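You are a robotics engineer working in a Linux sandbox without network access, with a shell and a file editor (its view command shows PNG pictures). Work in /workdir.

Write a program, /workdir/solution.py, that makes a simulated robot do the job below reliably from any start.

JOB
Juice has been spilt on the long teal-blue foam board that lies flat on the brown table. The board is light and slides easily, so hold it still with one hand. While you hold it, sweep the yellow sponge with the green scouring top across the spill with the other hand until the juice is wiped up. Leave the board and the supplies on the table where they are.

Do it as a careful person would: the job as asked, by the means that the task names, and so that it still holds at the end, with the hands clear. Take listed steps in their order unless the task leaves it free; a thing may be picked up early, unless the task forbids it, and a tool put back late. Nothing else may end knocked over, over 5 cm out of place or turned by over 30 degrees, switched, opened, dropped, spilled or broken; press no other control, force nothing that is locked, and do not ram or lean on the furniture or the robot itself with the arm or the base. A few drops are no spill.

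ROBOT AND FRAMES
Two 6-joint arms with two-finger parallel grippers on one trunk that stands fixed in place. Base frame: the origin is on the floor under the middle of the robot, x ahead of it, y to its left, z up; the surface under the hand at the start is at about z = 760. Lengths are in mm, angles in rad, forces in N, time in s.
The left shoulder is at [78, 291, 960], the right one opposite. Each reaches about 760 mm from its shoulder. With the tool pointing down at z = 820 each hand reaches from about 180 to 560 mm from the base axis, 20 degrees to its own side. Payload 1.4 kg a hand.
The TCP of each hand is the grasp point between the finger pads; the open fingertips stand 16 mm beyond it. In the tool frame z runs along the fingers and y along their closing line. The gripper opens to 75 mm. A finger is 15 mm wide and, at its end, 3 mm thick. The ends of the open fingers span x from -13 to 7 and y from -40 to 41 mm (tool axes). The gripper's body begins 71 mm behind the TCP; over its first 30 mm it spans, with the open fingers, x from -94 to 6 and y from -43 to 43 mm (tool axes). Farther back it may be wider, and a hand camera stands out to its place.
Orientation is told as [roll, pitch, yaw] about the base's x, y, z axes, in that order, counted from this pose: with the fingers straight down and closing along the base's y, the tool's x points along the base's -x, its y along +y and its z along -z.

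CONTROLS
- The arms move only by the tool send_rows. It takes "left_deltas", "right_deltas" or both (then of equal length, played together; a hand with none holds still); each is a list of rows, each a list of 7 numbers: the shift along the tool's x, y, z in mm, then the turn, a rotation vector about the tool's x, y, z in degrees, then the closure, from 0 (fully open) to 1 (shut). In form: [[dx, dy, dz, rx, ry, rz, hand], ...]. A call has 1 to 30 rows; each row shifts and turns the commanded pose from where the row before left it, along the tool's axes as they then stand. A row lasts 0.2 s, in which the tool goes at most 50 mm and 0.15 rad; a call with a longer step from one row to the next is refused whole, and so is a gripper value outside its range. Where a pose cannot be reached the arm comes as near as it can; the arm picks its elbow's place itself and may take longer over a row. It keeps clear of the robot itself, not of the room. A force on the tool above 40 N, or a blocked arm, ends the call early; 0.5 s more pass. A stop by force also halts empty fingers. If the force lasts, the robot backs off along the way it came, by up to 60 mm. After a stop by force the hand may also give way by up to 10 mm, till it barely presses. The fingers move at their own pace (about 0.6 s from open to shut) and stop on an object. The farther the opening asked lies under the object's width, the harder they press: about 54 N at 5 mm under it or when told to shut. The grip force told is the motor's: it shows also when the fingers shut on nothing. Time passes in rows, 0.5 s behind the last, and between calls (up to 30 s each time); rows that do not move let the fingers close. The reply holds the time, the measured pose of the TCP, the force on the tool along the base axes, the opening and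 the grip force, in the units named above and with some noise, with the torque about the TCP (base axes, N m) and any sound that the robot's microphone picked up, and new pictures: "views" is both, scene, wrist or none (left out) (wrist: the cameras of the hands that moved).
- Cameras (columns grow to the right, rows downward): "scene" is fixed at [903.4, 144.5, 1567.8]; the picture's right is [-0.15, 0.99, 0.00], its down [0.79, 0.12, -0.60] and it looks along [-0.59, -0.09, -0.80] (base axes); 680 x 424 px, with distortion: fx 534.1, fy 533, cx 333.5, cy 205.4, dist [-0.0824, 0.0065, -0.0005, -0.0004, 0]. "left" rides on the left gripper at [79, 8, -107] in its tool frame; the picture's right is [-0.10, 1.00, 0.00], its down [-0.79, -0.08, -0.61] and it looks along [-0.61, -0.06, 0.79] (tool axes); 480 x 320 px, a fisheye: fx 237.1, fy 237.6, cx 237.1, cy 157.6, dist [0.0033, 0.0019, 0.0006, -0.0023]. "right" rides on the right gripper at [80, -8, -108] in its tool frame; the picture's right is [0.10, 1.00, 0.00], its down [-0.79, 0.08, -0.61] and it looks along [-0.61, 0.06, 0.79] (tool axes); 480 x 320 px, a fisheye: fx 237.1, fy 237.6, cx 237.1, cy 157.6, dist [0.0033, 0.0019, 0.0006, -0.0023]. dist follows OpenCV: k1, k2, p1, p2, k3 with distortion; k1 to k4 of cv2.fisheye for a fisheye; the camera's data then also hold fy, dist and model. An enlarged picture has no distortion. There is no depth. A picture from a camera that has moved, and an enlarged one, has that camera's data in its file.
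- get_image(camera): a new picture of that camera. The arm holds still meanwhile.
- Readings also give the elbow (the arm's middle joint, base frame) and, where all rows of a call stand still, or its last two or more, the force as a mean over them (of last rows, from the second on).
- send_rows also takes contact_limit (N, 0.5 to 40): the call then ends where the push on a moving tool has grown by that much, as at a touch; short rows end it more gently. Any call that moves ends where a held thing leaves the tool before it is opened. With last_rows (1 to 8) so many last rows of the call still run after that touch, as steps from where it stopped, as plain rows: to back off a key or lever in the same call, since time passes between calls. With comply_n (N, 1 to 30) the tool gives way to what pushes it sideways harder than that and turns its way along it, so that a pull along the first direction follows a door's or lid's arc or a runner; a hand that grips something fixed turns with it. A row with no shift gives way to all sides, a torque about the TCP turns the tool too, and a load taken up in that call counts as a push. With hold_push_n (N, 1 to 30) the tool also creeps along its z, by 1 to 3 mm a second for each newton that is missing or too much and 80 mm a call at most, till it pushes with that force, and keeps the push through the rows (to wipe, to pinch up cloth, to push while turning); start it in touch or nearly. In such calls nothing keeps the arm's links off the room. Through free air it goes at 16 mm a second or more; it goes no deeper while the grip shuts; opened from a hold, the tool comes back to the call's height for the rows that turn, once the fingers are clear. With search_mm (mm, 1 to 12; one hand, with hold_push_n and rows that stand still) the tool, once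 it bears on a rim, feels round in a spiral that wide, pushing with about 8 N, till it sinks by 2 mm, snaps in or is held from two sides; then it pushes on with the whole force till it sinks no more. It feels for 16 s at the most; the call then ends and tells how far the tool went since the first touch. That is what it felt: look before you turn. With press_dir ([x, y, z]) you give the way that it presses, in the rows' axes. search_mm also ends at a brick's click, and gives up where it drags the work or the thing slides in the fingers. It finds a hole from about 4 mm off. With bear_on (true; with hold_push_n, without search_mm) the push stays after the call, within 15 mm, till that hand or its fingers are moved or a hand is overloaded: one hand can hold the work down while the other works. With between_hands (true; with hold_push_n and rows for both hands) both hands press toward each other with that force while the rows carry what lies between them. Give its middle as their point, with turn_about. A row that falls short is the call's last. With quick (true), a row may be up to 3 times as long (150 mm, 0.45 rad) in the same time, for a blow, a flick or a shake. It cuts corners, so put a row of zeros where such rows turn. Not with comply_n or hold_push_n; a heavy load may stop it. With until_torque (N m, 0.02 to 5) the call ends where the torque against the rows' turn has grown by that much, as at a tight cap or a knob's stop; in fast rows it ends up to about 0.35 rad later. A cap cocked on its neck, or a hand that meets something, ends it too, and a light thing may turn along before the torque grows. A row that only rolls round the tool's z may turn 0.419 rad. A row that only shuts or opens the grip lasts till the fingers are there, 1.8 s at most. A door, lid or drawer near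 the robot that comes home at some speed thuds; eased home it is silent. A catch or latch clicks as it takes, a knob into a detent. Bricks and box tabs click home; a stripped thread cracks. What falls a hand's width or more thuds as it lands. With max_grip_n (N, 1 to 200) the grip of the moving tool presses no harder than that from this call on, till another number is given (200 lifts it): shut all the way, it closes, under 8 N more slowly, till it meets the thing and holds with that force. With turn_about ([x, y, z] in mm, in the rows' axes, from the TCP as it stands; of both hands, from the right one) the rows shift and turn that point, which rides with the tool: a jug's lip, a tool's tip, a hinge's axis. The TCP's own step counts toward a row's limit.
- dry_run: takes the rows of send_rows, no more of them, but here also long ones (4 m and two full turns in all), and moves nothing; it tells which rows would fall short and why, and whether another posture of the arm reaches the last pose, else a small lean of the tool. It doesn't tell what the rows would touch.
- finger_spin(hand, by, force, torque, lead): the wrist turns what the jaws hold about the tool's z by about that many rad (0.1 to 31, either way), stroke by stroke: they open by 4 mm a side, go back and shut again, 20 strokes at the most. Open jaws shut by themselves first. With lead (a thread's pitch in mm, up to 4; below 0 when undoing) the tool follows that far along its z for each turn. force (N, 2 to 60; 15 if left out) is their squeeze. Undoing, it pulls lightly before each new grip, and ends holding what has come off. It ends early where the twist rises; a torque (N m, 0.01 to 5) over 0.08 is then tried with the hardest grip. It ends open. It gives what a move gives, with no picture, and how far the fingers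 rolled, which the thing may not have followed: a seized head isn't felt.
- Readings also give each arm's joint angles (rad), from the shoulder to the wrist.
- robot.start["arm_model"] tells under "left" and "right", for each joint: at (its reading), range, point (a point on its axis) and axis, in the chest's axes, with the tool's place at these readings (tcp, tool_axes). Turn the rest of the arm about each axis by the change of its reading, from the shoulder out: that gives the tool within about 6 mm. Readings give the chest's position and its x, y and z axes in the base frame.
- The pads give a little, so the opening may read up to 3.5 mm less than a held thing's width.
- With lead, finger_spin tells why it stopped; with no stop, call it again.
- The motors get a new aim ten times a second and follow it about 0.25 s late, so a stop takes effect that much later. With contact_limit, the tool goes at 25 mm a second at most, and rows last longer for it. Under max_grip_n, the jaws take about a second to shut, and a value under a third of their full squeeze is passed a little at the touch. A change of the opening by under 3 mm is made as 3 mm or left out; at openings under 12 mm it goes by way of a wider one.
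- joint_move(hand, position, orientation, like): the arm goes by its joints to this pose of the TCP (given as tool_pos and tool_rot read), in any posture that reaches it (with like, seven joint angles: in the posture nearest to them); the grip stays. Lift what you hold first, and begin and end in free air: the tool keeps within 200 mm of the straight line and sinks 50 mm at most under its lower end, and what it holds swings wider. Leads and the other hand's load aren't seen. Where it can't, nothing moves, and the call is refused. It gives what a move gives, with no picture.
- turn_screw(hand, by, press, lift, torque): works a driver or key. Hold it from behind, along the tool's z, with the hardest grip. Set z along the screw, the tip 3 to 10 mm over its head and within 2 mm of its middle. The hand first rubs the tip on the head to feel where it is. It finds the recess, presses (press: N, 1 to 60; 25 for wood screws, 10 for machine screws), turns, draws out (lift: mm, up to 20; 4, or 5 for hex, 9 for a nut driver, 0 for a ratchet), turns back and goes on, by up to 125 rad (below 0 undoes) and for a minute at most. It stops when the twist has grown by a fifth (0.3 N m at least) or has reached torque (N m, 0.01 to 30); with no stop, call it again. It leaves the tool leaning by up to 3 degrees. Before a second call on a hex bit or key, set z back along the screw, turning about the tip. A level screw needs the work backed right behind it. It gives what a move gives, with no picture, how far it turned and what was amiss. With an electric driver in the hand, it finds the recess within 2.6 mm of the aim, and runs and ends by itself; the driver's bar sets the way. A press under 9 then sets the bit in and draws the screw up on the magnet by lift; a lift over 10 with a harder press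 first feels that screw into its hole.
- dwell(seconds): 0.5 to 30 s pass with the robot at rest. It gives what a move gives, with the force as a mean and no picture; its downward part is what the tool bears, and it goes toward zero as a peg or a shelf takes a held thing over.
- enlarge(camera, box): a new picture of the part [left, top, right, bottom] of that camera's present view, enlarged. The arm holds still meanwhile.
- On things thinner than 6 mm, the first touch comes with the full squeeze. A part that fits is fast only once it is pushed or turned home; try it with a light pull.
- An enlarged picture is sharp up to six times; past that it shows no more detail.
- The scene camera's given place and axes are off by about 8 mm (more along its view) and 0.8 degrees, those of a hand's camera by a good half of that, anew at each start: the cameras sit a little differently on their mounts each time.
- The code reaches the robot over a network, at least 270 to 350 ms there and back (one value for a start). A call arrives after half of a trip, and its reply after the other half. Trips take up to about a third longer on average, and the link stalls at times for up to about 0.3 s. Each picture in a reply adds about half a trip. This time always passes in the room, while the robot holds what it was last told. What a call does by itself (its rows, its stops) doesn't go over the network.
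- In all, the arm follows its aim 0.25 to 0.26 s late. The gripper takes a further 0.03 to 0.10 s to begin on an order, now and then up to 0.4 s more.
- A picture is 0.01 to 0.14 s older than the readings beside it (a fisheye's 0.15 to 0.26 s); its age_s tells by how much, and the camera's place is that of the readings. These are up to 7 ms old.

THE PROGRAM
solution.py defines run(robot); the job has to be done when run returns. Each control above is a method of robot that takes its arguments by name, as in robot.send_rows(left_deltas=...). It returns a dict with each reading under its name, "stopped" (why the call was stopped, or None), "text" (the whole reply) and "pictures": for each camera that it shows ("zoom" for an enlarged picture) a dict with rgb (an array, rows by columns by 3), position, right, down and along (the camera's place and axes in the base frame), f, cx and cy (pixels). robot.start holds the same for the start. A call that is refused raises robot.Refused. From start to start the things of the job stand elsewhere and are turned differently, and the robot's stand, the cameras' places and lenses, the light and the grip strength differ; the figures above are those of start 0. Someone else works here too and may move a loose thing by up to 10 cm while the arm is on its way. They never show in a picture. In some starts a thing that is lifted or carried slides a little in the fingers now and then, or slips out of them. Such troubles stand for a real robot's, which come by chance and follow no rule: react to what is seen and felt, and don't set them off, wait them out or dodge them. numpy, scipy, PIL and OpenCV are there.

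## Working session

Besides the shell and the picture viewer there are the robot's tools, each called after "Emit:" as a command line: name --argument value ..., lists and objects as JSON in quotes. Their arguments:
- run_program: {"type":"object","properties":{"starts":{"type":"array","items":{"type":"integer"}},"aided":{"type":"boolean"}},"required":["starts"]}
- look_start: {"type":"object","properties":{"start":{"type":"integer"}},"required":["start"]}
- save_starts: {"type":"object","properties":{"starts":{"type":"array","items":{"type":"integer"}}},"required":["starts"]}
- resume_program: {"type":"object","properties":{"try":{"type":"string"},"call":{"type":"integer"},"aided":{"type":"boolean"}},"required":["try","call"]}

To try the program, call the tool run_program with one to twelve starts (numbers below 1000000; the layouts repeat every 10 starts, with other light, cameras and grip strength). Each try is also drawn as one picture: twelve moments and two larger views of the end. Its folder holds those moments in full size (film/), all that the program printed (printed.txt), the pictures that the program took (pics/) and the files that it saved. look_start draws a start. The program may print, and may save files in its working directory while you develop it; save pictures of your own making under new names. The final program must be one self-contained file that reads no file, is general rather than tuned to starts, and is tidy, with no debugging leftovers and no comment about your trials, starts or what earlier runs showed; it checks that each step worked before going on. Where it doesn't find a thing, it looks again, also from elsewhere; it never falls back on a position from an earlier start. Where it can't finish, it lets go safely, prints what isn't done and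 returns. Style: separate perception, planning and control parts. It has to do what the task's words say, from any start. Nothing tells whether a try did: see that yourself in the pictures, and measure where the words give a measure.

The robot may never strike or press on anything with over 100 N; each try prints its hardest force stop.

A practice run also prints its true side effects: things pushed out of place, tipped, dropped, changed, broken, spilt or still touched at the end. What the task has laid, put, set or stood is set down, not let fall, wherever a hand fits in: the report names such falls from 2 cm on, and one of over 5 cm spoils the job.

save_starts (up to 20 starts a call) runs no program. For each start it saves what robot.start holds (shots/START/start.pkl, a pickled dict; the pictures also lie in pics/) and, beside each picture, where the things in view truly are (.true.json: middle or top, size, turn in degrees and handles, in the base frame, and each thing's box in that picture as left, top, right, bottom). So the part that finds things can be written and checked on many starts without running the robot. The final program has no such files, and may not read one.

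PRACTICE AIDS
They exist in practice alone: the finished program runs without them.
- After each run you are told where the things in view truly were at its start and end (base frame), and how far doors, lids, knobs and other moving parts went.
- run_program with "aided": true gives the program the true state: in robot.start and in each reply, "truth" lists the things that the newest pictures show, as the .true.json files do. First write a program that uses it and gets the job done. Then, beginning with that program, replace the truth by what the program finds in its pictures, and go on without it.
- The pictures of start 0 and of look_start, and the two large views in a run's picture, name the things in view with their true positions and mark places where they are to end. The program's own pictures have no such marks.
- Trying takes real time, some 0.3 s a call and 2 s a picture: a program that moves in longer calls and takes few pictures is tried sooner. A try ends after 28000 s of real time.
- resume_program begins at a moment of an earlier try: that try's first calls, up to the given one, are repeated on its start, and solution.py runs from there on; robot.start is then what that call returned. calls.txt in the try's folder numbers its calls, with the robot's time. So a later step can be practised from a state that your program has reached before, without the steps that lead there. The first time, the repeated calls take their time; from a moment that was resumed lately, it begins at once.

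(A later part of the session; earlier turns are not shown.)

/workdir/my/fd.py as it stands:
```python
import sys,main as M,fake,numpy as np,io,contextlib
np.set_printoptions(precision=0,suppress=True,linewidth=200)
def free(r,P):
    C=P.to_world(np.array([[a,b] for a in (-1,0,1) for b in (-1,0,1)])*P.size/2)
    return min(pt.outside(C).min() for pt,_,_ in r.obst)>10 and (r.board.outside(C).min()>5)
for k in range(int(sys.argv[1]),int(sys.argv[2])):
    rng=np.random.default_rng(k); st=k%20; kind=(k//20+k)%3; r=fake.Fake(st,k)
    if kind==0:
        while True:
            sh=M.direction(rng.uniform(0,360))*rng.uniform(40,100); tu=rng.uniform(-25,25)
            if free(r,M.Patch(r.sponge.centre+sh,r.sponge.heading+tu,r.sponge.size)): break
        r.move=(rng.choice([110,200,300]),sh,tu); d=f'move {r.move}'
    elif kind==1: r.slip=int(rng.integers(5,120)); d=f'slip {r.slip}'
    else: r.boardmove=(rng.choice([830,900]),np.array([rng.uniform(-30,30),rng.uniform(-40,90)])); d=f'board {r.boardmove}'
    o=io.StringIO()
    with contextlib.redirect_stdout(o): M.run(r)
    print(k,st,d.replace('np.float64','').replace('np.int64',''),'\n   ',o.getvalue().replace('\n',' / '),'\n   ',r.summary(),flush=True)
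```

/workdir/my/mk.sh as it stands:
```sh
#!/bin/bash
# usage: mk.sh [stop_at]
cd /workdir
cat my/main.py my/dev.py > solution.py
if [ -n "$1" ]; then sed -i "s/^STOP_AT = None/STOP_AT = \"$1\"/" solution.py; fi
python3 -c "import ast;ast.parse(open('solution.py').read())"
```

View /workdir/my/a.png

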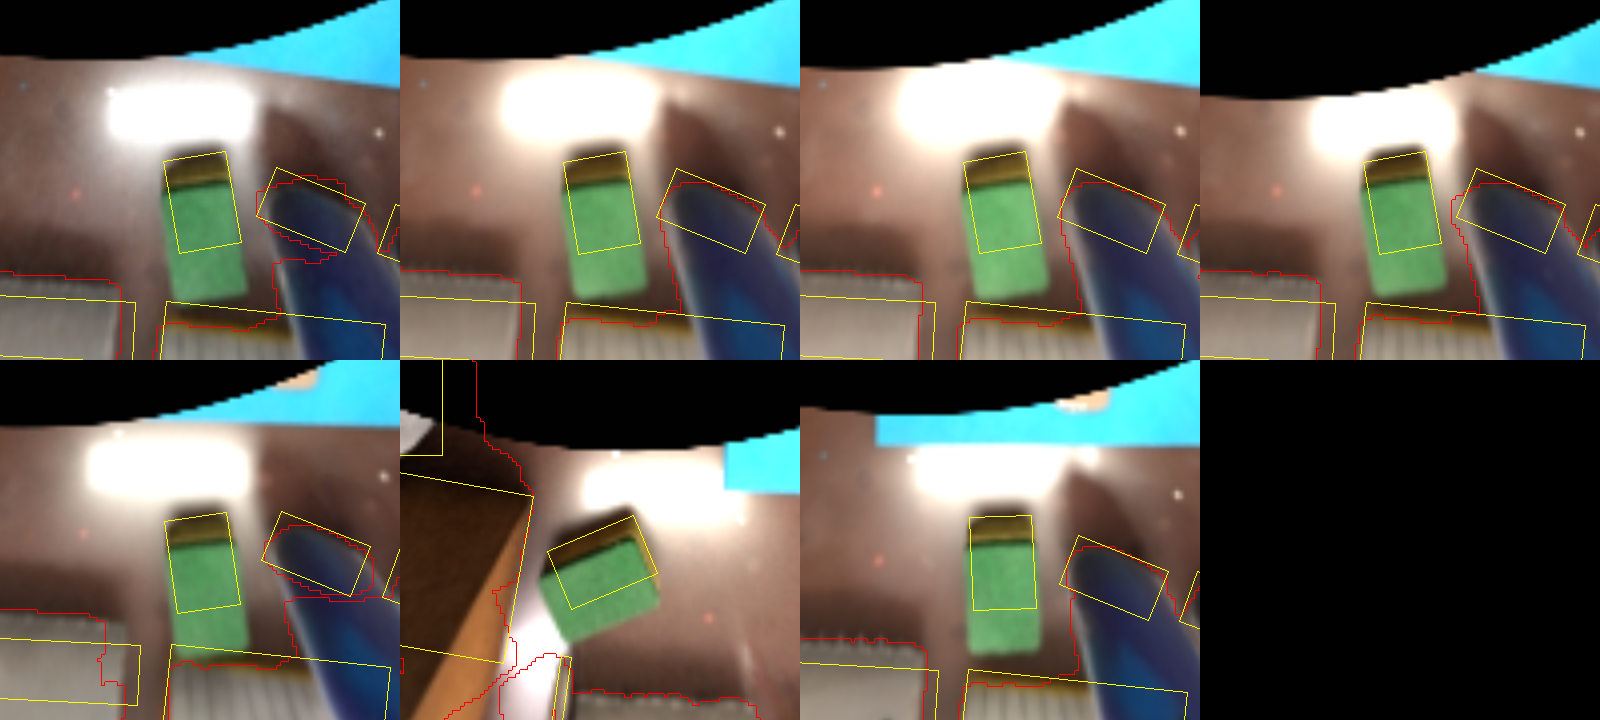

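```bash
cd /workdir; export OMP_NUM_THREADS=1
(timeout 560 python3 my/fake.py 0 1 2 3 4 5 6 7 8 9 2>&1 | grep -v look | cut -c1-260 > /tmp/f1.txt) &
(timeout 560 python3 my/fd.py 0 24 2>&1 | cut -c1-330 > /tmp/f2.txt) ; wait; cat /tmp/f1.txt /tmp/f2.txt
```

```text
    Plan(take=Grip(flip=0.0, tilt=42, roll=9, behind=22.5), wipe_heading=np.float64(35.65114446763538), leave=Grip(flip=0.0, tilt=42, roll=9, behind=22.5))
The juice is wiped up and the sponge is back in its place.
0 t65 calls20 pics15 passes4/5.9 back1/1 clear(16, 'obst0 ball10 right call17') arms99 trunk(1, 'r', 14, 16) ['grip [-23.  -3.] -0 z28', 'release -3']
    Plan(take=Grip(flip=0.0, tilt=30, roll=-9, behind=7.5), wipe_heading=np.float64(46.585989055025344), leave=Grip(flip=0.0, tilt=30, roll=-9, behind=7.5))
The juice is wiped up and the sponge is back in its place.
1 t70 calls20 pics15 passes4/5.9 back1/1 clear(25, 'obst4 ball2 right call18') arms64 trunk(9, 'r', 1, 16) ['grip [-8.  1.] 0 z30', 'release -3']
    Plan(take=Grip(flip=0.0, tilt=34, roll=0, behind=8.5), wipe_heading=np.float64(46.395833636981294), leave=Grip(flip=0.0, tilt=34, roll=0, behind=8.5))
The juice is wiped up and the sponge is back in its place.
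2 t72 calls20 pics15 passes4/6.0 back3/1 clear(55, 'obst8 sponge call16') arms69 trunk(6, 'r', 5, 16) ['grip [-10.  -2.] -0 z31', 'release -3']
    Plan(take=Grip(flip=0.0, tilt=30, roll=0, behind=7.5), wipe_heading=np.float64(41.623959790314004), leave=Grip(flip=0.0, tilt=30, roll=0, behind=7.5))
The juice is wiped up and the sponge is back in its place.
3 t77 calls21 pics16 passes6/6.0 back1/0 clear(27, 'obst4 ball4 right call19') arms62 trunk(10, 'r', 5, 16) ['grip [-8. -4.] 0 z32', 'release -3']
    Plan(take=Grip(flip=0.0, tilt=42, roll=9, behind=22.5), wipe_heading=np.float64(41.181846363179325), leave=Grip(flip=0.0, tilt=42, roll=9, behind=22.5))
The juice is wiped up and the sponge is back in its place.
4 t66 calls20 pics15 passes4/6.0 back1/1 clear(14, 'obst0 ball10 right call17') arms92 trunk(25, 'l', 1, 5) ['grip [-23.  -1.] 0 z31', 'release -3']
    Plan(take=Grip(flip=0.0, tilt=30, roll=0, behind=7.5), wipe_heading=np.float64(37.38321971491265), leave=Grip(flip=0.0, tilt=30, roll=0, behind=7.5))
The juice is wiped up and the sponge is back in its place.
5 t67 calls20 pics15 passes4/6.0 back1/-0 clear(39, 'obst4 ball11 right call18') arms64 trunk(21, 'r', 5, 16) ['grip [-8.  0.] -0 z31', 'release -3']
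    Plan(take=Grip(flip=0.0, tilt=38, roll=0, behind=9.5), wipe_heading=np.float64(51.84052188377305), leave=Grip(flip=0.0, tilt=38, roll=0, behind=9.5))
The juice is wiped up and the sponge is back in its place.
6 t79 calls21 pics15 passes4/5.9 back2/-0 clear(14, 'obst4 ball4 right call5') arms77 trunk(6, 'r', 5, 16) ['grip [-10.  -2.] -0 z25', 'release -3']
    Plan(take=Grip(flip=0.0, tilt=24, roll=-5, behind=6.0), wipe_heading=np.float64(42.375018120775714), leave=Grip(flip=0.0, tilt=24, roll=-5, behind=6.0))
The juice is wiped up and the sponge is back in its place.
7 t65 calls20 pics15 passes4/5.9 back1/0 clear(32, 'obst4 ball5 right call16') arms50 trunk(-12, 'r', 1, 5) ['grip [-1.  5.] -0 z29', 'release -3']
    Plan(take=Grip(flip=0.0, tilt=30, roll=0, behind=7.5), wipe_heading=np.float64(41.89750194840436), leave=Grip(flip=0.0, tilt=30, roll=0, behind=7.5))
The juice is wiped up and the sponge is back in its place.
8 t64 calls20 pics15 passes4/5.9 back0/0 clear(60, 'obst0 sponge call12') arms60 trunk(28, 'r', 5, 16) ['grip [-9.  1.] -1 z30', 'release -3']
    Plan(take=Grip(flip=0.0, tilt=42, roll=9, behind=22.5), wipe_heading=np.float64(32.885508497458126), leave=Grip(flip=0.0, tilt=42, roll=9, behind=22.5))
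The juice is wiped up and the sponge is back in its place.
9 t66 calls20 pics15 passes4/5.9 back1/0 clear(16, 'obst0 ball10 right call17') arms80 trunk(1, 'l', 1, 11) ['grip [-25.   1.] -1 z26', 'release -3']
0 0 move ((110), array([-37., -43.]), -22.951323803190267) 
    Trying again: the sponge is no longer where it was seen / The juice is wiped up and the sponge is back in its place. /  
    t79 calls25 pics18 passes4/5.9 back1/-0 clear(37, 'obst0 ball10 right call9') arms72 trunk(27, 'r', 10, 16) ['moved', 'grip [-7. -1.] -0 z28', 'release -3']
1 1 slip 59 
    Trying again: left the tool / The juice is wiped up and the sponge is back in its place. /  
    t101 calls31 pics20 passes6/8.2 back1/1 clear(27, 'obst4 ball2 right call12') arms64 trunk(-19, 'r', 20, 16) ['grip [-8.  1.] 0 z30', 'slip from 2', 'grip [-24.   0.] 0 z29', 'release -3']
2 2 board ((900), array([-12.,  66.])) 
    The juice is wiped up and the sponge is back in its place. /  
    t78 calls20 pics15 passes4/6.0 back2/1 clear(12, 'obst0 sponge call16') arms95 trunk(27, 'l', 1, 16) ['grip [-26.  -2.] -0 z31', 'release -3']
3 3 move ((300), array([47., 28.]), 15.063723260319847) 
    The juice is wiped up and the sponge is back in its place. /  
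    t72 calls20 pics15 passes6/6.0 back3/0 clear(46, 'obst8 sponge call16') arms61 trunk(10, 'r', 5, 16) ['moved', 'grip [-9. -5.] 0 z31', 'release -3']
4 4 slip 88 
    Trying again: left the tool / The juice is wiped up and the sponge is back in its place. /  
    t105 calls32 pics20 passes7/11.0 back1/0 clear(14, 'obst0 ball10 right call29') arms92 trunk(-4, 'r', 17, 16) ['grip [-23.  -1.] 0 z31', 'slip from 2', 'grip [-23.  -1.] -0 z31', 'release -3']
5 5 board ((900), array([18., 27.])) 
    The juice is wiped up and the sponge is back in its place. /  
    t66 calls20 pics15 passes4/6.0 back1/0 clear(39, 'obst4 ball11 right call18') arms64 trunk(21, 'r', 5, 16) ['grip [-8.  0.] -0 z31', 'release -3']
6 6 move ((200), array([-70.,  70.]), 6.637813630357304) 
    Trying again: the sponge is no longer where it was seen / The juice is wiped up and the sponge is back in its place. /  
    t90 calls24 pics17 passes4/5.9 back1/0 clear(14, 'obst4 ball4 right call5') arms62 trunk(6, 'r', 5, 16) ['moved', 'grip [-8. -2.] -0 z25', 'release -3']
7 7 slip 113 
    Trying again: left the tool / The juice is wiped up and the sponge is back in its place. /  
    t88 calls30 pics20 passes4/5.9 back1/0 clear(32, 'obst4 ball5 right call16') arms50 trunk(-12, 'r', 1, 5) ['grip [-1.  5.] -0 z29', 'slip from 14', 'grip [-1.  5.] -0 z29', 'release -3']
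8 8 board ((900), array([29.,  1.])) 
    The juice is wiped up and the sponge is back in its place. /  
    t63 calls20 pics15 passes4/6.0 back0/0 clear(40, 'obst0 ball4 right call15') arms60 trunk(28, 'r', 5, 16) ['grip [-9.  1.] -1 z30', 'release -3']
9 9 move ((300), array([ 39., -42.]), 5.157407502578092) 
    The juice is wiped up and the sponge is back in its place. /  
    t66 calls20 pics15 passes4/5.9 back7/1 clear(9, 'obst7 sponge call16') arms72 trunk(1, 'l', 1, 11) ['moved', 'grip [-12.   0.] -1 z26', 'release -3']
10 10 slip 94 
    Trying again: left the tool / The juice is wiped up and the sponge is back in its place. /  
    t105 calls32 pics20 passes7/11.2 back3/1 clear(15, 'obst0 ball10 right call29') arms95 trunk(-22, 'r', 18, 16) ['grip [-23.  -0.] -0 z26', 'slip from 2', 'grip [-24.  -0.] -0 z26', 'release -3']
11 11 board ((830), array([-0., 38.])) 
    Trying again: the board has been moved / The juice is wiped up and the sponge is back in its place. /  
    t86 calls27 pics20 passes4/5.8 back1/1 clear(17, 'obst4 ball4 right call25') arms54 trunk(23, 'r', 21, 16) ['grip [-17.  -1.] 0 z26', 'release -3']
12 12 move ((110), array([-1., 97.]), -15.533980773011935) 
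    Trying again: the sponge is no longer where it was seen / Not done: the sponge lies where it cannot be gripped for the job. /  
    t27 calls10 pics10 passes0/0.0 back0/0 clear(78, 'obst9 ball10 left call2') arms130 trunk(9, 'r', 5, 16) ['moved']
13 13 slip 108 
    Trying again: left the tool / The juice is wiped up and the sponge is back in its place. /  
    t114 calls32 pics20 passes7/11.7 back1/0 clear(28, 'obst4 ball4 right call30') arms60 trunk(-7, 'l', 1, 5) ['grip [-10.  -7.] 0 z32', 'slip from 2', 'grip [-10.  -7.] 0 z32', 'release -3']
14 14 board ((830), array([-8., 51.])) 
    Trying again: the board has been moved / The juice is wiped up and the sponge is back in its place. /  
    t80 calls27 pics20 passes4/5.9 back3/0 clear(7, 'obst0 ball10 right call24') arms66 trunk(9, 'r', 21, 16) ['grip [-28.   4.] -0 z30', 'release -3']
15 15 move ((110), array([-31., -83.]), -7.779662110357165) 
    Trying again: the sponge is no longer where it was seen / The juice is wiped up and the sponge is back in its place. /  
    t79 calls24 pics17 passes4/6.0 back1/0 clear(-18, 'obst4 ball5 right call10') arms48 trunk(28, 'r', 5, 16) ['moved', 'grip [-4. -4.] -0 z27', 'release -3']
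16 16 slip 66 
    Trying again: left the tool / The juice is wiped up and the sponge is back in its place. /  
    t109 calls32 pics20 passes5/7.9 back1/0 clear(21, 'obst4 ball4 right call29') arms74 trunk(-33, 'r', 17, 16) ['grip [-8.  2.] 0 z27', 'slip from 2', 'grip [-8.  3.] -0 z27', 'release -3']
17 17 board ((900), array([-20.,  33.])) 
    The juice is wiped up and the sponge is back in its place. /  
    t71 calls21 pics16 passes6/6.0 back1/1 clear(11, 'obst4 ball15 right call7') arms67 trunk(37, 'r', 1, 16) ['grip [-10.  -1.] -0 z32', 'release -3']
18 18 move ((200), array([-46., -59.]), -1.2319515135031978) 
    Trying again: the sponge is no longer where it was seen / The juice is wiped up and the sponge is back in its place. /  
    t74 calls24 pics17 passes4/6.0 back1/0 clear(40, 'obst4 ball5 right call13') arms59 trunk(30, 'r', 5, 16) ['moved', 'grip [-10.  -2.] -0 z28', 'release -3']
19 19 slip 72 
    Trying again: left the tool / The juice is wiped up and the sponge is back in its place. /  
    t99 calls31 pics20 passes6/9.9 back2/1 clear(18, 'obst0 ball10 right call28') arms84 trunk(-3, 'r', 17, 16) ['grip [-24.  -2.] 0 z29', 'slip from 2', 'grip [-23.  -3.] -0 z29', 'release -3']
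20 0 move ((110), array([-64.,  -9.]), -21.418022639766754) 
    Trying again: the sponge is no longer where it was seen / The juice is wiped up and the sponge is back in its place. /  
    t77 calls25 pics18 passes4/6.0 back5/1 clear(16, 'obst0 ball10 right call22') arms92 trunk(6, 'r', 19, 16) ['moved', 'grip [-11.   1.] -0 z31', 'release -3']
21 1 slip 39 
    Trying again: left the tool / The juice is wiped up and the sponge is back in its place. /  
    t97 calls30 pics20 passes5/7.0 back3/2 clear(24, 'obst4 ball4 right call12') arms73 trunk(-22, 'r', 15, 16) ['grip [-16.   2.] -1 z28', 'slip from 2', 'grip [-13.   2.] -1 z28', 'release -3']
22 2 board ((900), array([-18., -28.])) 
    The juice is wiped up and the sponge is back in its place. /  
    t72 calls20 pics15 passes4/5.9 back1/0 clear(61, 'obst8 sponge call16') arms57 trunk(8, 'r', 5, 16) ['grip [-8.  1.] 0 z29', 'release -3']
23 3 move ((200), array([60., 52.]), 17.672855298258035) 
    Trying again: the sponge is no longer where it was seen / The juice is wiped up and the sponge is back in its place. /  
    t80 calls24 pics17 passes4/5.9 back1/0 clear(48, 'obst4 ball4 right call6') arms59 trunk(17, 'r', 5, 16) ['moved', 'grip [-8. -0.] -0 z29', 'release -3']
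```

```bash
cd /workdir; cp my/main.py my/main_v3.py; my/mk.sh
```

```text
(no output)
```

Emit:
run_program --starts '[10,20,21,22,23,24,25,26,27,28,29,34]' --aided true

```text
start 10: the program ran to its end; ended at 72 s after 23 calls; force stops 0; side effects: none; picture: runs/009_start10/film.png
truly, at the start (base frame, mm): teal foam board middle [371.0, 86.0, 762.0], turned 83.0 degrees; sponge middle [607.0, -74.0, 776.0]; chalk box middle [618.0, 459.0, 950.0], turned 70.0 degrees; chalk box middle [625.0, 485.0, 999.0], turned 74.0 degrees; staple box middle [625.0, 490.0, 1045.0], turned 74.0 degrees; dish soap bottle middle [615.0, 35.0, 889.0], turned 68.0 degrees; grey sticker box middle [420.0, 770.0, 840.0], turned 75.0 degrees; chalk box middle [652.0, 551.0, 950.0], turned 70.0 degrees; masking tape roll middle [530.0, -475.0, 1039.0], turned 90.0 degrees; tissue case middle [635.0, 505.0, 842.0], turned 70.0 degrees; tall brown box middle [540.0, -470.0, 887.0], turned 80.0 degrees; paper plate pack middle [350.0, -545.0, 895.0], turned 90.0 degrees
truly, at the end (base frame, mm): teal foam board middle [372.0, 87.0, 762.0], turned 83.0 degrees; sponge middle [605.0, -70.0, 776.0]; dish soap bottle middle [625.0, 255.0, 889.0], turned 62.0 degrees; dish soap bottle middle [615.0, 35.0, 889.0], turned 68.0 degrees; dish soap bottle middle [650.0, 155.0, 889.0], turned 70.0 degrees; chalk box middle [618.0, 459.0, 950.0], turned 70.0 degrees; dish soap bottle middle [695.0, 325.0, 889.0], turned 65.0 degrees; chalk box middle [625.0, 485.0, 999.0], turned 74.0 degrees; tissue case middle [635.0, 505.0, 842.0], turned 70.0 degrees; staple box middle [625.0, 490.0, 1045.0], turned 74.0 degrees; chalk box middle [652.0, 551.0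, 950.0], turned 70.0 degrees; crayon multipack middle [760.0, -5.0, 817.0], turned 84.0 degrees; pencil box middle [732.0, -242.0, 830.0], turned 87.0 degrees; tall brown box middle [540.0, -470.0, 887.0], turned 80.0 degrees
The juice is wiped up and the sponge is back in its place.

start 20: the program ran to its end; ended at 70 s after 22 calls; force stops 0; side effects: none; picture: runs/009_start20/film.png
truly, at the start (base frame, mm): teal foam board middle [371.0, 86.0, 762.0], turned 83.0 degrees; sponge middle [607.0, -74.0, 776.0]; dish soap bottle middle [615.0, 35.0, 889.0], turned 68.0 degrees; dish soap bottle middle [625.0, 255.0, 889.0], turned 62.0 degrees; dish soap bottle middle [650.0, 155.0, 889.0], turned 70.0 degrees; masking tape roll middle [530.0, -475.0, 1039.0], turned 90.0 degrees; tall brown box middle [540.0, -470.0, 887.0], turned 80.0 degrees; paper plate pack middle [350.0, -545.0, 895.0], turned 90.0 degrees
truly, at the end (base frame, mm): teal foam board middle [372.0, 87.0, 762.0], turned 83.0 degrees; sponge middle [608.0, -72.0, 776.0]; dish soap bottle middle [625.0, 255.0, 889.0], turned 62.0 degrees; dish soap bottle middle [615.0, 35.0, 889.0], turned 68.0 degrees; dish soap bottle middle [650.0, 155.0, 889.0], turned 70.0 degrees; chalk box middle [618.0, 459.0, 950.0], turned 70.0 degrees; dish soap bottle middle [695.0, 325.0, 889.0], turned 65.0 degrees; chalk box middle [625.0, 485.0, 999.0], turned 74.0 degrees; tissue case middle [635.0, 505.0, 842.0], turned 70.0 degrees; staple box middle [625.0, 490.0, 1045.0], turned 74.0 degrees; chalk box middle [652.0, 551.0, 950.0], turned 70.0 degrees; crayon multipack middle [760.0, -5.0, 817.0], turned 84.0 degrees; pencil box middle [732.0, -242.0, 830.0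], turned 87.0 degrees; tall brown box middle [540.0, -470.0, 887.0], turned 80.0 degrees
The juice is wiped up and the sponge is back in its place.

start 21: the program ran to its end; ended at 79 s after 24 calls; force stops 0; side effects: none; picture: runs/009_start21/film.png
truly, at the start (base frame, mm): teal foam board middle [320.0, 150.0, 762.0], turned 90.0 degrees; sponge middle [509.0, -257.0, 776.0]; masking tape roll middle [480.0, -425.0, 1039.0], turned 90.0 degrees; tall brown box middle [490.0, -420.0, 887.0], turned 80.0 degrees; paper plate pack middle [300.0, -495.0, 895.0], turned 90.0 degrees; dish soap bottle middle [565.0, 85.0, 889.0], turned 68.0 degrees; pencil box middle [682.0, -192.0, 830.0], turned 87.0 degrees; dish soap bottle middle [600.0, 205.0, 889.0], turned 70.0 degrees; dish soap bottle middle [575.0, 305.0, 889.0], turned 62.0 degrees; lavender stick box right flap middle [582.0, -540.0, 1037.0], turned to 12.0 degrees (shut -88.0, open 60.0); white card divider middle [750.0, -299.0, 842.0], turned 87.0 degrees; pencil box middle [761.0, -196.0, 830.0], turned 87.0 degrees
truly, at the end (base frame, mm): teal foam board middle [321.0, 151.0, 762.0], turned 90.0 degrees; sponge middle [509.0, -258.0, 776.0]; dish soap bottle middle [565.0, 85.0, 889.0], turned 68.0 degrees; dish soap bottle middle [575.0, 305.0, 889.0], turned 62.0 degrees; dish soap bottle middle [600.0, 205.0, 889.0], turned 70.0 degrees; chalk box middle [568.0, 509.0, 950.0], turned 70.0 degrees; dish soap bottle middle [645.0, 375.0, 889.0], turned 65.0 degrees; chalk box middle [575.0, 535.0, 999.0], turned 74.0 degrees; tissue case middle [585.0, 555.0, 842.0], turned 70.0 degrees; staple box middle [575.0, 540.0, 1045.0], turned 74.0 degrees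; crayon multipack middle [710.0, 45.0, 817.0], turned 84.0 degrees; chalk box middle [602.0, 601.0, 950.0], turned 70.0 degrees; pencil box middle [682.0, -192.0, 830.0], turned 87.0 degrees
truly, parts that move: lavender stick box right flap turns from -88 (shut) to 60 (open) degrees: 12 at the start, 12 to 12 on the way, 12 at the end
The juice is wiped up and the sponge is back in its place.

start 22: the program ran to its end; ended at 79 s after 23 calls; force stops 0; side effects: none; picture: runs/009_start22/film.png
truly, at the start (base frame, mm): teal foam board middle [370.0, 200.0, 762.0], turned 90.0 degrees; sponge middle [554.0, -139.0, 776.0]; dish soap bottle middle [615.0, 135.0, 889.0], turned 68.0 degrees; paper plate pack middle [350.0, -445.0, 895.0], turned 90.0 degrees; masking tape roll middle [530.0, -375.0, 1039.0], turned 90.0 degrees; tall brown box middle [540.0, -370.0, 887.0], turned 80.0 degrees; dish soap bottle middle [650.0, 255.0, 889.0], turned 70.0 degrees; dish soap bottle middle [625.0, 355.0, 889.0], turned 62.0 degrees; pencil box middle [732.0, -142.0, 830.0], turned 87.0 degrees; dish soap bottle middle [695.0, 425.0, 889.0], turned 65.0 degrees
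truly, at the end (base frame, mm): teal foam board middle [371.0, 202.0, 762.0], turned 90.0 degrees; sponge middle [551.0, -139.0, 776.0]; dish soap bottle middle [615.0, 135.0, 889.0], turned 68.0 degrees; dish soap bottle middle [625.0, 355.0, 889.0], turned 62.0 degrees; dish soap bottle middle [650.0, 255.0, 889.0], turned 70.0 degrees; chalk box middle [618.0, 559.0, 950.0], turned 70.0 degrees; dish soap bottle middle [695.0, 425.0, 889.0], turned 65.0 degrees; tissue case middle [635.0, 605.0, 842.0], turned 70.0 degrees; chalk box middle [625.0, 585.0, 999.0], turned 74.0 degrees; staple box middle [625.0, 590.0, 1045.0], turned 74.0 degrees; crayon multipack middle [760.0, 95.0, 817.0], turned 84.0 degrees; chalk box middle [652.0, 651.0, 950.0], turned 70.0 degrees; pencil box middle [732.0, -142.0, 830.0], turned 87.0 degrees
truly, parts that move: lavender stick box right flap turns from -88 (shut) to 60 (open) degrees: 12 at the start, 12 to 12 on the way, 12 at the end
The juice is wiped up and the sponge is back in its place.

start 23: the program ran to its end; ended at 82 s after 22 calls; force stops 0; side effects: none; picture: runs/009_start23/film.png
truly, at the start (base frame, mm): teal foam board middle [370.0, 150.0, 762.0], turned 90.0 degrees; sponge middle [523.0, -231.0, 776.0]; dish soap bottle middle [615.0, 85.0, 889.0], turned 68.0 degrees; paper plate pack middle [350.0, -495.0, 895.0], turned 90.0 degrees; dish soap bottle middle [650.0, 205.0, 889.0], turned 70.0 degrees; tall brown box middle [540.0, -420.0, 887.0], turned 80.0 degrees; masking tape roll middle [530.0, -425.0, 1039.0], turned 90.0 degrees; dish soap bottle middle [625.0, 305.0, 889.0], turned 62.0 degrees; pencil box middle [732.0, -192.0, 830.0], turned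 87.0 degrees
truly, at the end (base frame, mm): teal foam board middle [371.0, 153.0, 762.0], turned 90.0 degrees; sponge middle [525.0, -230.0, 776.0]; dish soap bottle middle [615.0, 85.0, 889.0], turned 68.0 degrees; dish soap bottle middle [625.0, 305.0, 889.0], turned 62.0 degrees; chalk box middle [618.0, 509.0, 950.0], turned 70.0 degrees; dish soap bottle middle [650.0, 205.0, 889.0], turned 70.0 degrees; dish soap bottle middle [695.0, 375.0, 889.0], turned 65.0 degrees; chalk box middle [625.0, 535.0, 999.0], turned 74.0 degrees; tissue case middle [635.0, 555.0, 842.0], turned 70.0 degrees; staple box middle [625.0, 540.0, 1045.0], turned 74.0 degrees; crayon multipack middle [760.0, 45.0, 817.0], turned 84.0 degrees; chalk box middle [652.0, 601.0, 950.0], turned 70.0 degrees; pencil box middle [732.0, -192.0, 830.0], turned 87.0 degrees
truly, parts that move: lavender stick box right flap turns from -88 (shut) to 60 (open) degrees: 12 at the start, 12 to 12 on the way, 12 at the end
The juice is wiped up and the sponge is back in its place.

start 24: the program ran to its end; ended at 155 s after 56 calls; force stops 0; side effects: none; picture: runs/009_start24/film.png
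truly, at the start (base frame, mm): teal foam board middle [370.0, 150.0, 762.0], turned 90.0 degrees; sponge middle [624.0, -29.0, 776.0]; dish soap bottle middle [625.0, 305.0, 889.0], turned 62.0 degrees; dish soap bottle middle [615.0, 85.0, 889.0], turned 68.0 degrees; dish soap bottle middle [650.0, 205.0, 889.0], turned 70.0 degrees; tall brown box middle [540.0, -420.0, 887.0], turned 80.0 degrees; paper plate pack middle [350.0, -495.0, 895.0], turned 90.0 degrees; masking tape roll middle [530.0, -425.0, 1039.0], turned 90.0 degrees; chalk box middle [618.0, 509.0, 950.0], turned 70.0 degrees; dish soap bottle middle [695.0, 375.0, 889.0], turned 65.0 degrees; chalk box middle [625.0, 535.0, 999.0], turned 74.0 degrees; staple box middle [625.0, 540.0, 1045.0], turned 74.0 degrees; pencil box middle [732.0, -192.0, 830.0], turned 87.0 degrees
truly, at the end (base frame, mm): teal foam board middle [371.0, 151.0, 762.0], turned 90.0 degrees; sponge middle [434.0, -26.0, 781.0]; dish soap bottle middle [625.0, 305.0, 889.0], turned 62.0 degrees; chalk box middle [618.0, 509.0, 950.0], turned 70.0 degrees; dish soap bottle middle [650.0, 205.0, 889.0], turned 70.0 degrees; dish soap bottle middle [615.0, 85.0, 889.0], turned 68.0 degrees; dish soap bottle middle [695.0, 375.0, 889.0], turned 65.0 degrees; chalk box middle [625.0, 535.0, 999.0], turned 74.0 degrees; tissue case middle [635.0, 555.0, 842.0], turned 70.0 degrees; staple box middle [625.0, 540.0, 1045.0], turned 74.0 degrees; tall brown box middle [540.0, -420.0, 887.0], turned 80.0 degrees; chalk box middle [652.0, 601.0, 950.0], turned 70.0 degrees; pencil box middle [732.0, -192.0, 830.0], turned 87.0 degrees; masking tape roll middle [530.0, -425.0, 1039.0], turned 90.0 degrees; paper plate pack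 middle [350.0, -495.0, 895.0], turned 90.0 degrees; crayon multipack middle [760.0, 45.0, 817.0], turned 84.0 degrees
Trying again: the sponge is not in the fingers
Trying again: the sponge is no longer where it was seen
Trying again: the sponge is no longer where it was seen
Trying again: the sponge is no longer where it was seen
Trying again: the sponge is no longer where it was seen
Trying again: the sponge is no longer where it was seen
Trying again: the sponge is no longer where it was seen
Trying again: the sponge is no longer where it was seen
Trying again: the sponge is no longer where it was seen
Trying again: the sponge is no longer where it was seen
Not done: the juice is not seen to be wiped up.

start 25: the program ran to its end; ended at 74 s after 23 calls; force stops 0; side effects: none; picture: runs/009_start25/film.png
truly, at the start (base frame, mm): teal foam board middle [370.0, 100.0, 762.0], turned 90.0 degrees; sponge middle [572.0, -150.0, 776.0]; dish soap bottle middle [625.0, 255.0, 889.0], turned 62.0 degrees; dish soap bottle middle [615.0, 35.0, 889.0], turned 68.0 degrees; dish soap bottle middle [650.0, 155.0, 889.0], turned 70.0 degrees; dish soap bottle middle [695.0, 325.0, 889.0], turned 65.0 degrees; chalk box middle [618.0, 459.0, 950.0], turned 70.0 degrees; masking tape roll middle [530.0, -475.0, 1039.0], turned 90.0 degrees; paper plate pack middle [350.0, -545.0, 895.0], turned 90.0 degrees; chalk box middle [625.0, 485.0, 999.0], turned 74.0 degrees; tall brown box middle [540.0, -470.0, 887.0], turned 80.0 degrees; staple box middle [625.0, 490.0, 1045.0], turned 74.0 degrees; tissue case middle [635.0, 505.0, 842.0], turned 70.0 degrees
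truly, at the end (base frame, mm): teal foam board middle [371.0, 101.0, 762.0], turned 90.0 degrees; sponge middle [572.0, -141.0, 776.0]; dish soap bottle middle [615.0, 35.0, 889.0], turned 68.0 degrees; dish soap bottle middle [625.0, 255.0, 889.0], turned 62.0 degrees; chalk box middle [618.0, 459.0, 950.0], turned 70.0 degrees; dish soap bottle middle [650.0, 155.0, 889.0], turned 70.0 degrees; dish soap bottle middle [695.0, 325.0, 889.0], turned 65.0 degrees; chalk box middle [625.0, 485.0, 999.0], turned 74.0 degrees; tissue case middle [635.0, 505.0, 842.0], turned 70.0 degrees; staple box middle [625.0, 490.0, 1045.0], turned 74.0 degrees; chalk box middle [652.0, 551.0, 950.0], turned 70.0 degrees; crayon multipack middle [760.0, -5.0, 817.0], turned 84.0 degrees; pencil box middle [732.0, -242.0, 830.0], turned 87.0 degrees
The juice is wiped up and the sponge is back in its place.

start 26: the program ran to its end; ended at 90 s after 26 calls; force stops 0; side effects: none; picture: runs/009_start26/film.png
truly, at the start (base frame, mm): teal foam board middle [311.0, 216.0, 762.0], turned 89.0 degrees; sponge middle [487.0, -205.0, 776.0]; dish soap bottle middle [565.0, 135.0, 889.0], turned 68.0 degrees; tall brown box middle [490.0, -370.0, 887.0], turned 80.0 degrees; masking tape roll middle [480.0, -375.0, 1039.0], turned 90.0 degrees; dish soap bottle middle [600.0, 255.0, 889.0], turned 70.0 degrees; paper plate pack middle [300.0, -445.0, 895.0], turned 90.0 degrees; pencil box middle [682.0, -142.0, 830.0], turned 87.0 degrees; dish soap bottle middle [575.0, 355.0, 889.0], turned 62.0 degrees; crayon multipack middle [710.0, 95.0, 817.0], turned 84.0 degrees
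truly, at the end (base frame, mm): teal foam board middle [311.0, 218.0, 762.0], turned 89.0 degrees; sponge middle [490.0, -206.0, 776.0]; dish soap bottle middle [565.0, 135.0, 889.0], turned 68.0 degrees; dish soap bottle middle [575.0, 355.0, 889.0], turned 62.0 degrees; chalk box middle [568.0, 559.0, 950.0], turned 70.0 degrees; dish soap bottle middle [600.0, 255.0, 889.0], turned 70.0 degrees; chalk box middle [575.0, 585.0, 999.0], turned 74.0 degrees; tissue case middle [585.0, 605.0, 842.0], turned 70.0 degrees; staple box middle [575.0, 590.0, 1045.0], turned 74.0 degrees; chalk box middle [602.0, 651.0, 950.0], turned 70.0 degrees; crayon multipack middle [710.0, 95.0, 817.0], turned 84.0 degrees; pencil box middle [682.0, -142.0, 830.0], turned 87.0 degrees
truly, parts that move: lavender stick box right flap turns from -88 (shut) to 60 (open) degrees: 12 at the start, 12 to 12 on the way, 12 at the end
The juice is wiped up and the sponge is back in its place.

start 27: the program ran to its end; ended at 73 s after 22 calls; force stops 0; side effects: none; picture: runs/009_start27/film.png
truly, at the start (base frame, mm): teal foam board middle [370.0, 150.0, 762.0], turned 90.0 degrees; sponge middle [497.0, -220.0, 776.0]; dish soap bottle middle [615.0, 85.0, 889.0], turned 68.0 degrees; tall brown box middle [540.0, -420.0, 887.0], turned 80.0 degrees; masking tape roll middle [530.0, -425.0, 1039.0], turned 90.0 degrees; paper plate pack middle [350.0, -495.0, 895.0], turned 90.0 degrees; dish soap bottle middle [650.0, 205.0, 889.0], turned 70.0 degrees; dish soap bottle middle [625.0, 305.0, 889.0], turned 62.0 degrees; pencil box middle [732.0, -192.0, 830.0], turned 87.0 degrees
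truly, at the end (base frame, mm): teal foam board middle [371.0, 150.0, 762.0], turned 90.0 degrees; sponge middle [490.0, -223.0, 776.0]; dish soap bottle middle [625.0, 305.0, 889.0], turned 62.0 degrees; dish soap bottle middle [615.0, 85.0, 889.0], turned 68.0 degrees; dish soap bottle middle [650.0, 205.0, 889.0], turned 70.0 degrees; chalk box middle [618.0, 509.0, 950.0], turned 70.0 degrees; dish soap bottle middle [695.0, 375.0, 889.0], turned 65.0 degrees; chalk box middle [625.0, 535.0, 999.0], turned 74.0 degrees; tissue case middle [635.0, 555.0, 842.0], turned 70.0 degrees; staple box middle [625.0, 540.0, 1045.0], turned 74.0 degrees; crayon multipack middle [760.0, 45.0, 817.0], turned 84.0 degrees; chalk box middle [652.0, 601.0, 950.0], turned 70.0 degrees; pencil box middle [732.0, -192.0, 830.0], turned 87.0 degrees
truly, parts that move: lavender stick box right flap turns from -88 (shut) to 60 (open) degrees: 12 at the start, 12 to 12 on the way, 12 at the end
The juice is wiped up and the sponge is back in its place.

start 28: the program ran to its end; ended at 72 s after 23 calls; force stops 0; side effects: none; picture: runs/009_start28/film.png
truly, at the start (base frame, mm): teal foam board middle [370.0, 150.0, 762.0], turned 90.0 degrees; sponge middle [568.0, -98.0, 776.0]; dish soap bottle middle [615.0, 85.0, 889.0], turned 68.0 degrees; dish soap bottle middle [625.0, 305.0, 889.0], turned 62.0 degrees; dish soap bottle middle [650.0, 205.0, 889.0], turned 70.0 degrees; dish soap bottle middle [695.0, 375.0, 889.0], turned 65.0 degrees; tall brown box middle [540.0, -420.0, 887.0], turned 80.0 degrees; chalk box middle [618.0, 509.0, 950.0], turned 70.0 degrees; masking tape roll middle [530.0, -425.0, 1039.0], turned 90.0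 degrees; paper plate pack middle [350.0, -495.0, 895.0], turned 90.0 degrees; chalk box middle [625.0, 535.0, 999.0], turned 74.0 degrees; pencil box middle [732.0, -192.0, 830.0], turned 87.0 degrees
truly, at the end (base frame, mm): teal foam board middle [371.0, 150.0, 762.0], turned 90.0 degrees; sponge middle [568.0, -97.0, 776.0]; dish soap bottle middle [625.0, 305.0, 889.0], turned 62.0 degrees; dish soap bottle middle [615.0, 85.0, 889.0], turned 68.0 degrees; dish soap bottle middle [650.0, 205.0, 889.0], turned 70.0 degrees; chalk box middle [618.0, 509.0, 950.0], turned 70.0 degrees; dish soap bottle middle [695.0, 375.0, 889.0], turned 65.0 degrees; chalk box middle [625.0, 535.0, 999.0], turned 74.0 degrees; tissue case middle [635.0, 555.0, 842.0], turned 70.0 degrees; staple box middle [625.0, 540.0, 1045.0], turned 74.0 degrees; chalk box middle [652.0, 601.0, 950.0], turned 70.0 degrees; crayon multipack middle [760.0, 45.0, 817.0], turned 84.0 degrees; pencil box middle [732.0, -192.0, 830.0], turned 87.0 degrees
The juice is wiped up and the sponge is back in its place.

start 29: the program ran to its end; ended at 72 s after 22 calls; force stops 0; side effects: none; picture: runs/009_start29/film.png
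truly, at the start (base frame, mm): teal foam board middle [420.0, 100.0, 762.0], turned 90.0 degrees; sponge middle [650.0, -76.0, 776.0]; dish soap bottle middle [675.0, 255.0, 889.0], turned 62.0 degrees; dish soap bottle middle [665.0, 35.0, 889.0], turned 68.0 degrees; dish soap bottle middle [700.0, 155.0, 889.0], turned 70.0 degrees; paper plate pack middle [400.0, -545.0, 895.0], turned 90.0 degrees; tall brown box middle [590.0, -470.0, 887.0], turned 80.0 degrees; masking tape roll middle [580.0, -475.0, 1039.0], turned 90.0 degrees; chalk box middle [668.0, 459.0, 950.0], turned 70.0 degrees; dish soap bottle middle [745.0, 325.0, 889.0], turned 65.0 degrees; chalk box middle [675.0, 485.0, 999.0], turned 74.0 degrees; pencil box middle [782.0, -242.0, 830.0], turned 87.0 degrees
truly, at the end (base frame, mm): teal foam board middle [422.0, 101.0, 762.0], turned 90.0 degrees; sponge middle [649.0, -76.0, 776.0]; dish soap bottle middle [665.0, 35.0, 889.0], turned 68.0 degrees; dish soap bottle middle [675.0, 255.0, 889.0], turned 62.0 degrees; dish soap bottle middle [700.0, 155.0, 889.0], turned 70.0 degrees; chalk box middle [668.0, 459.0, 950.0], turned 70.0 degrees; dish soap bottle middle [745.0, 325.0, 889.0], turned 65.0 degrees; chalk box middle [675.0, 485.0, 999.0], turned 74.0 degrees; tissue case middle [685.0, 505.0, 842.0], turned 70.0 degrees; staple box middle [675.0, 490.0, 1045.0], turned 74.0 degrees; crayon multipack middle [810.0, -5.0, 817.0], turned 84.0 degrees; chalk box middle [702.0, 551.0, 950.0], turned 70.0 degrees; pencil box middle [782.0, -242.0, 830.0], turned 87.0 degrees
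The juice is wiped up and the sponge is back in its place.

start 34: the program ran to its end; ended at 149 s after 52 calls; force stops 0; side effects: none; picture: runs/009_start34/film.png
truly, at the start (base frame, mm): teal foam board middle [370.0, 150.0, 762.0], turned 90.0 degrees; sponge middle [624.0, -29.0, 776.0]; dish soap bottle middle [625.0, 305.0, 889.0], turned 62.0 degrees; dish soap bottle middle [615.0, 85.0, 889.0], turned 68.0 degrees; dish soap bottle middle [650.0, 205.0, 889.0], turned 70.0 degrees; tall brown box middle [540.0, -420.0, 887.0], turned 80.0 degrees; masking tape roll middle [530.0, -425.0, 1039.0], turned 90.0 degrees; paper plate pack middle [350.0, -495.0, 895.0], turned 90.0 degrees; chalk box middle [618.0, 509.0, 950.0], turned 70.0 degrees; dish soap bottle middle [695.0, 375.0, 889.0], turned 65.0 degrees; chalk box middle [625.0, 535.0, 999.0], turned 74.0 degrees; pencil box middle [732.0, -192.0, 830.0], turned 87.0 degrees; staple box middle [625.0, 540.0, 1045.0], turned 74.0 degrees
truly, at the end (base frame, mm): teal foam board middle [371.0, 153.0, 762.0], turned 90.0 degrees; sponge middle [432.0, -23.0, 781.0]; dish soap bottle middle [625.0, 305.0, 889.0], turned 62.0 degrees; dish soap bottle middle [615.0, 85.0, 889.0], turned 68.0 degrees; chalk box middle [618.0, 509.0, 950.0], turned 70.0 degrees; dish soap bottle middle [650.0, 205.0, 889.0], turned 70.0 degrees; dish soap bottle middle [695.0, 375.0, 889.0], turned 65.0 degrees; chalk box middle [625.0, 535.0, 999.0], turned 74.0 degrees; tissue case middle [635.0, 555.0, 842.0], turned 70.0 degrees; staple box middle [625.0, 540.0, 1045.0], turned 74.0 degrees; pencil box middle [732.0, -192.0, 830.0], turned 87.0 degrees; tall brown box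 middle [540.0, -420.0, 887.0], turned 80.0 degrees; chalk box middle [652.0, 601.0, 950.0], turned 70.0 degrees; crayon multipack middle [760.0, 45.0, 817.0], turned 84.0 degrees; masking tape roll middle [530.0, -425.0, 1039.0], turned 90.0 degrees; paper plate pack middle [350.0, -495.0, 895.0], turned 90.0 degrees
Trying again: the sponge is not in the fingers
Trying again: the sponge is no longer where it was seen
Trying again: the sponge is no longer where it was seen
Trying again: the sponge is no longer where it was seen
Trying again: the sponge is no longer where it was seen
Trying again: the sponge is no longer where it was seen
Trying again: the sponge is no longer where it was seen
Trying again: the sponge is no longer where it was seen
Trying again: the sponge is no longer where it was seen
Trying again: the sponge is no longer where it was seen
Not done: the juice is not seen to be wiped up.
```

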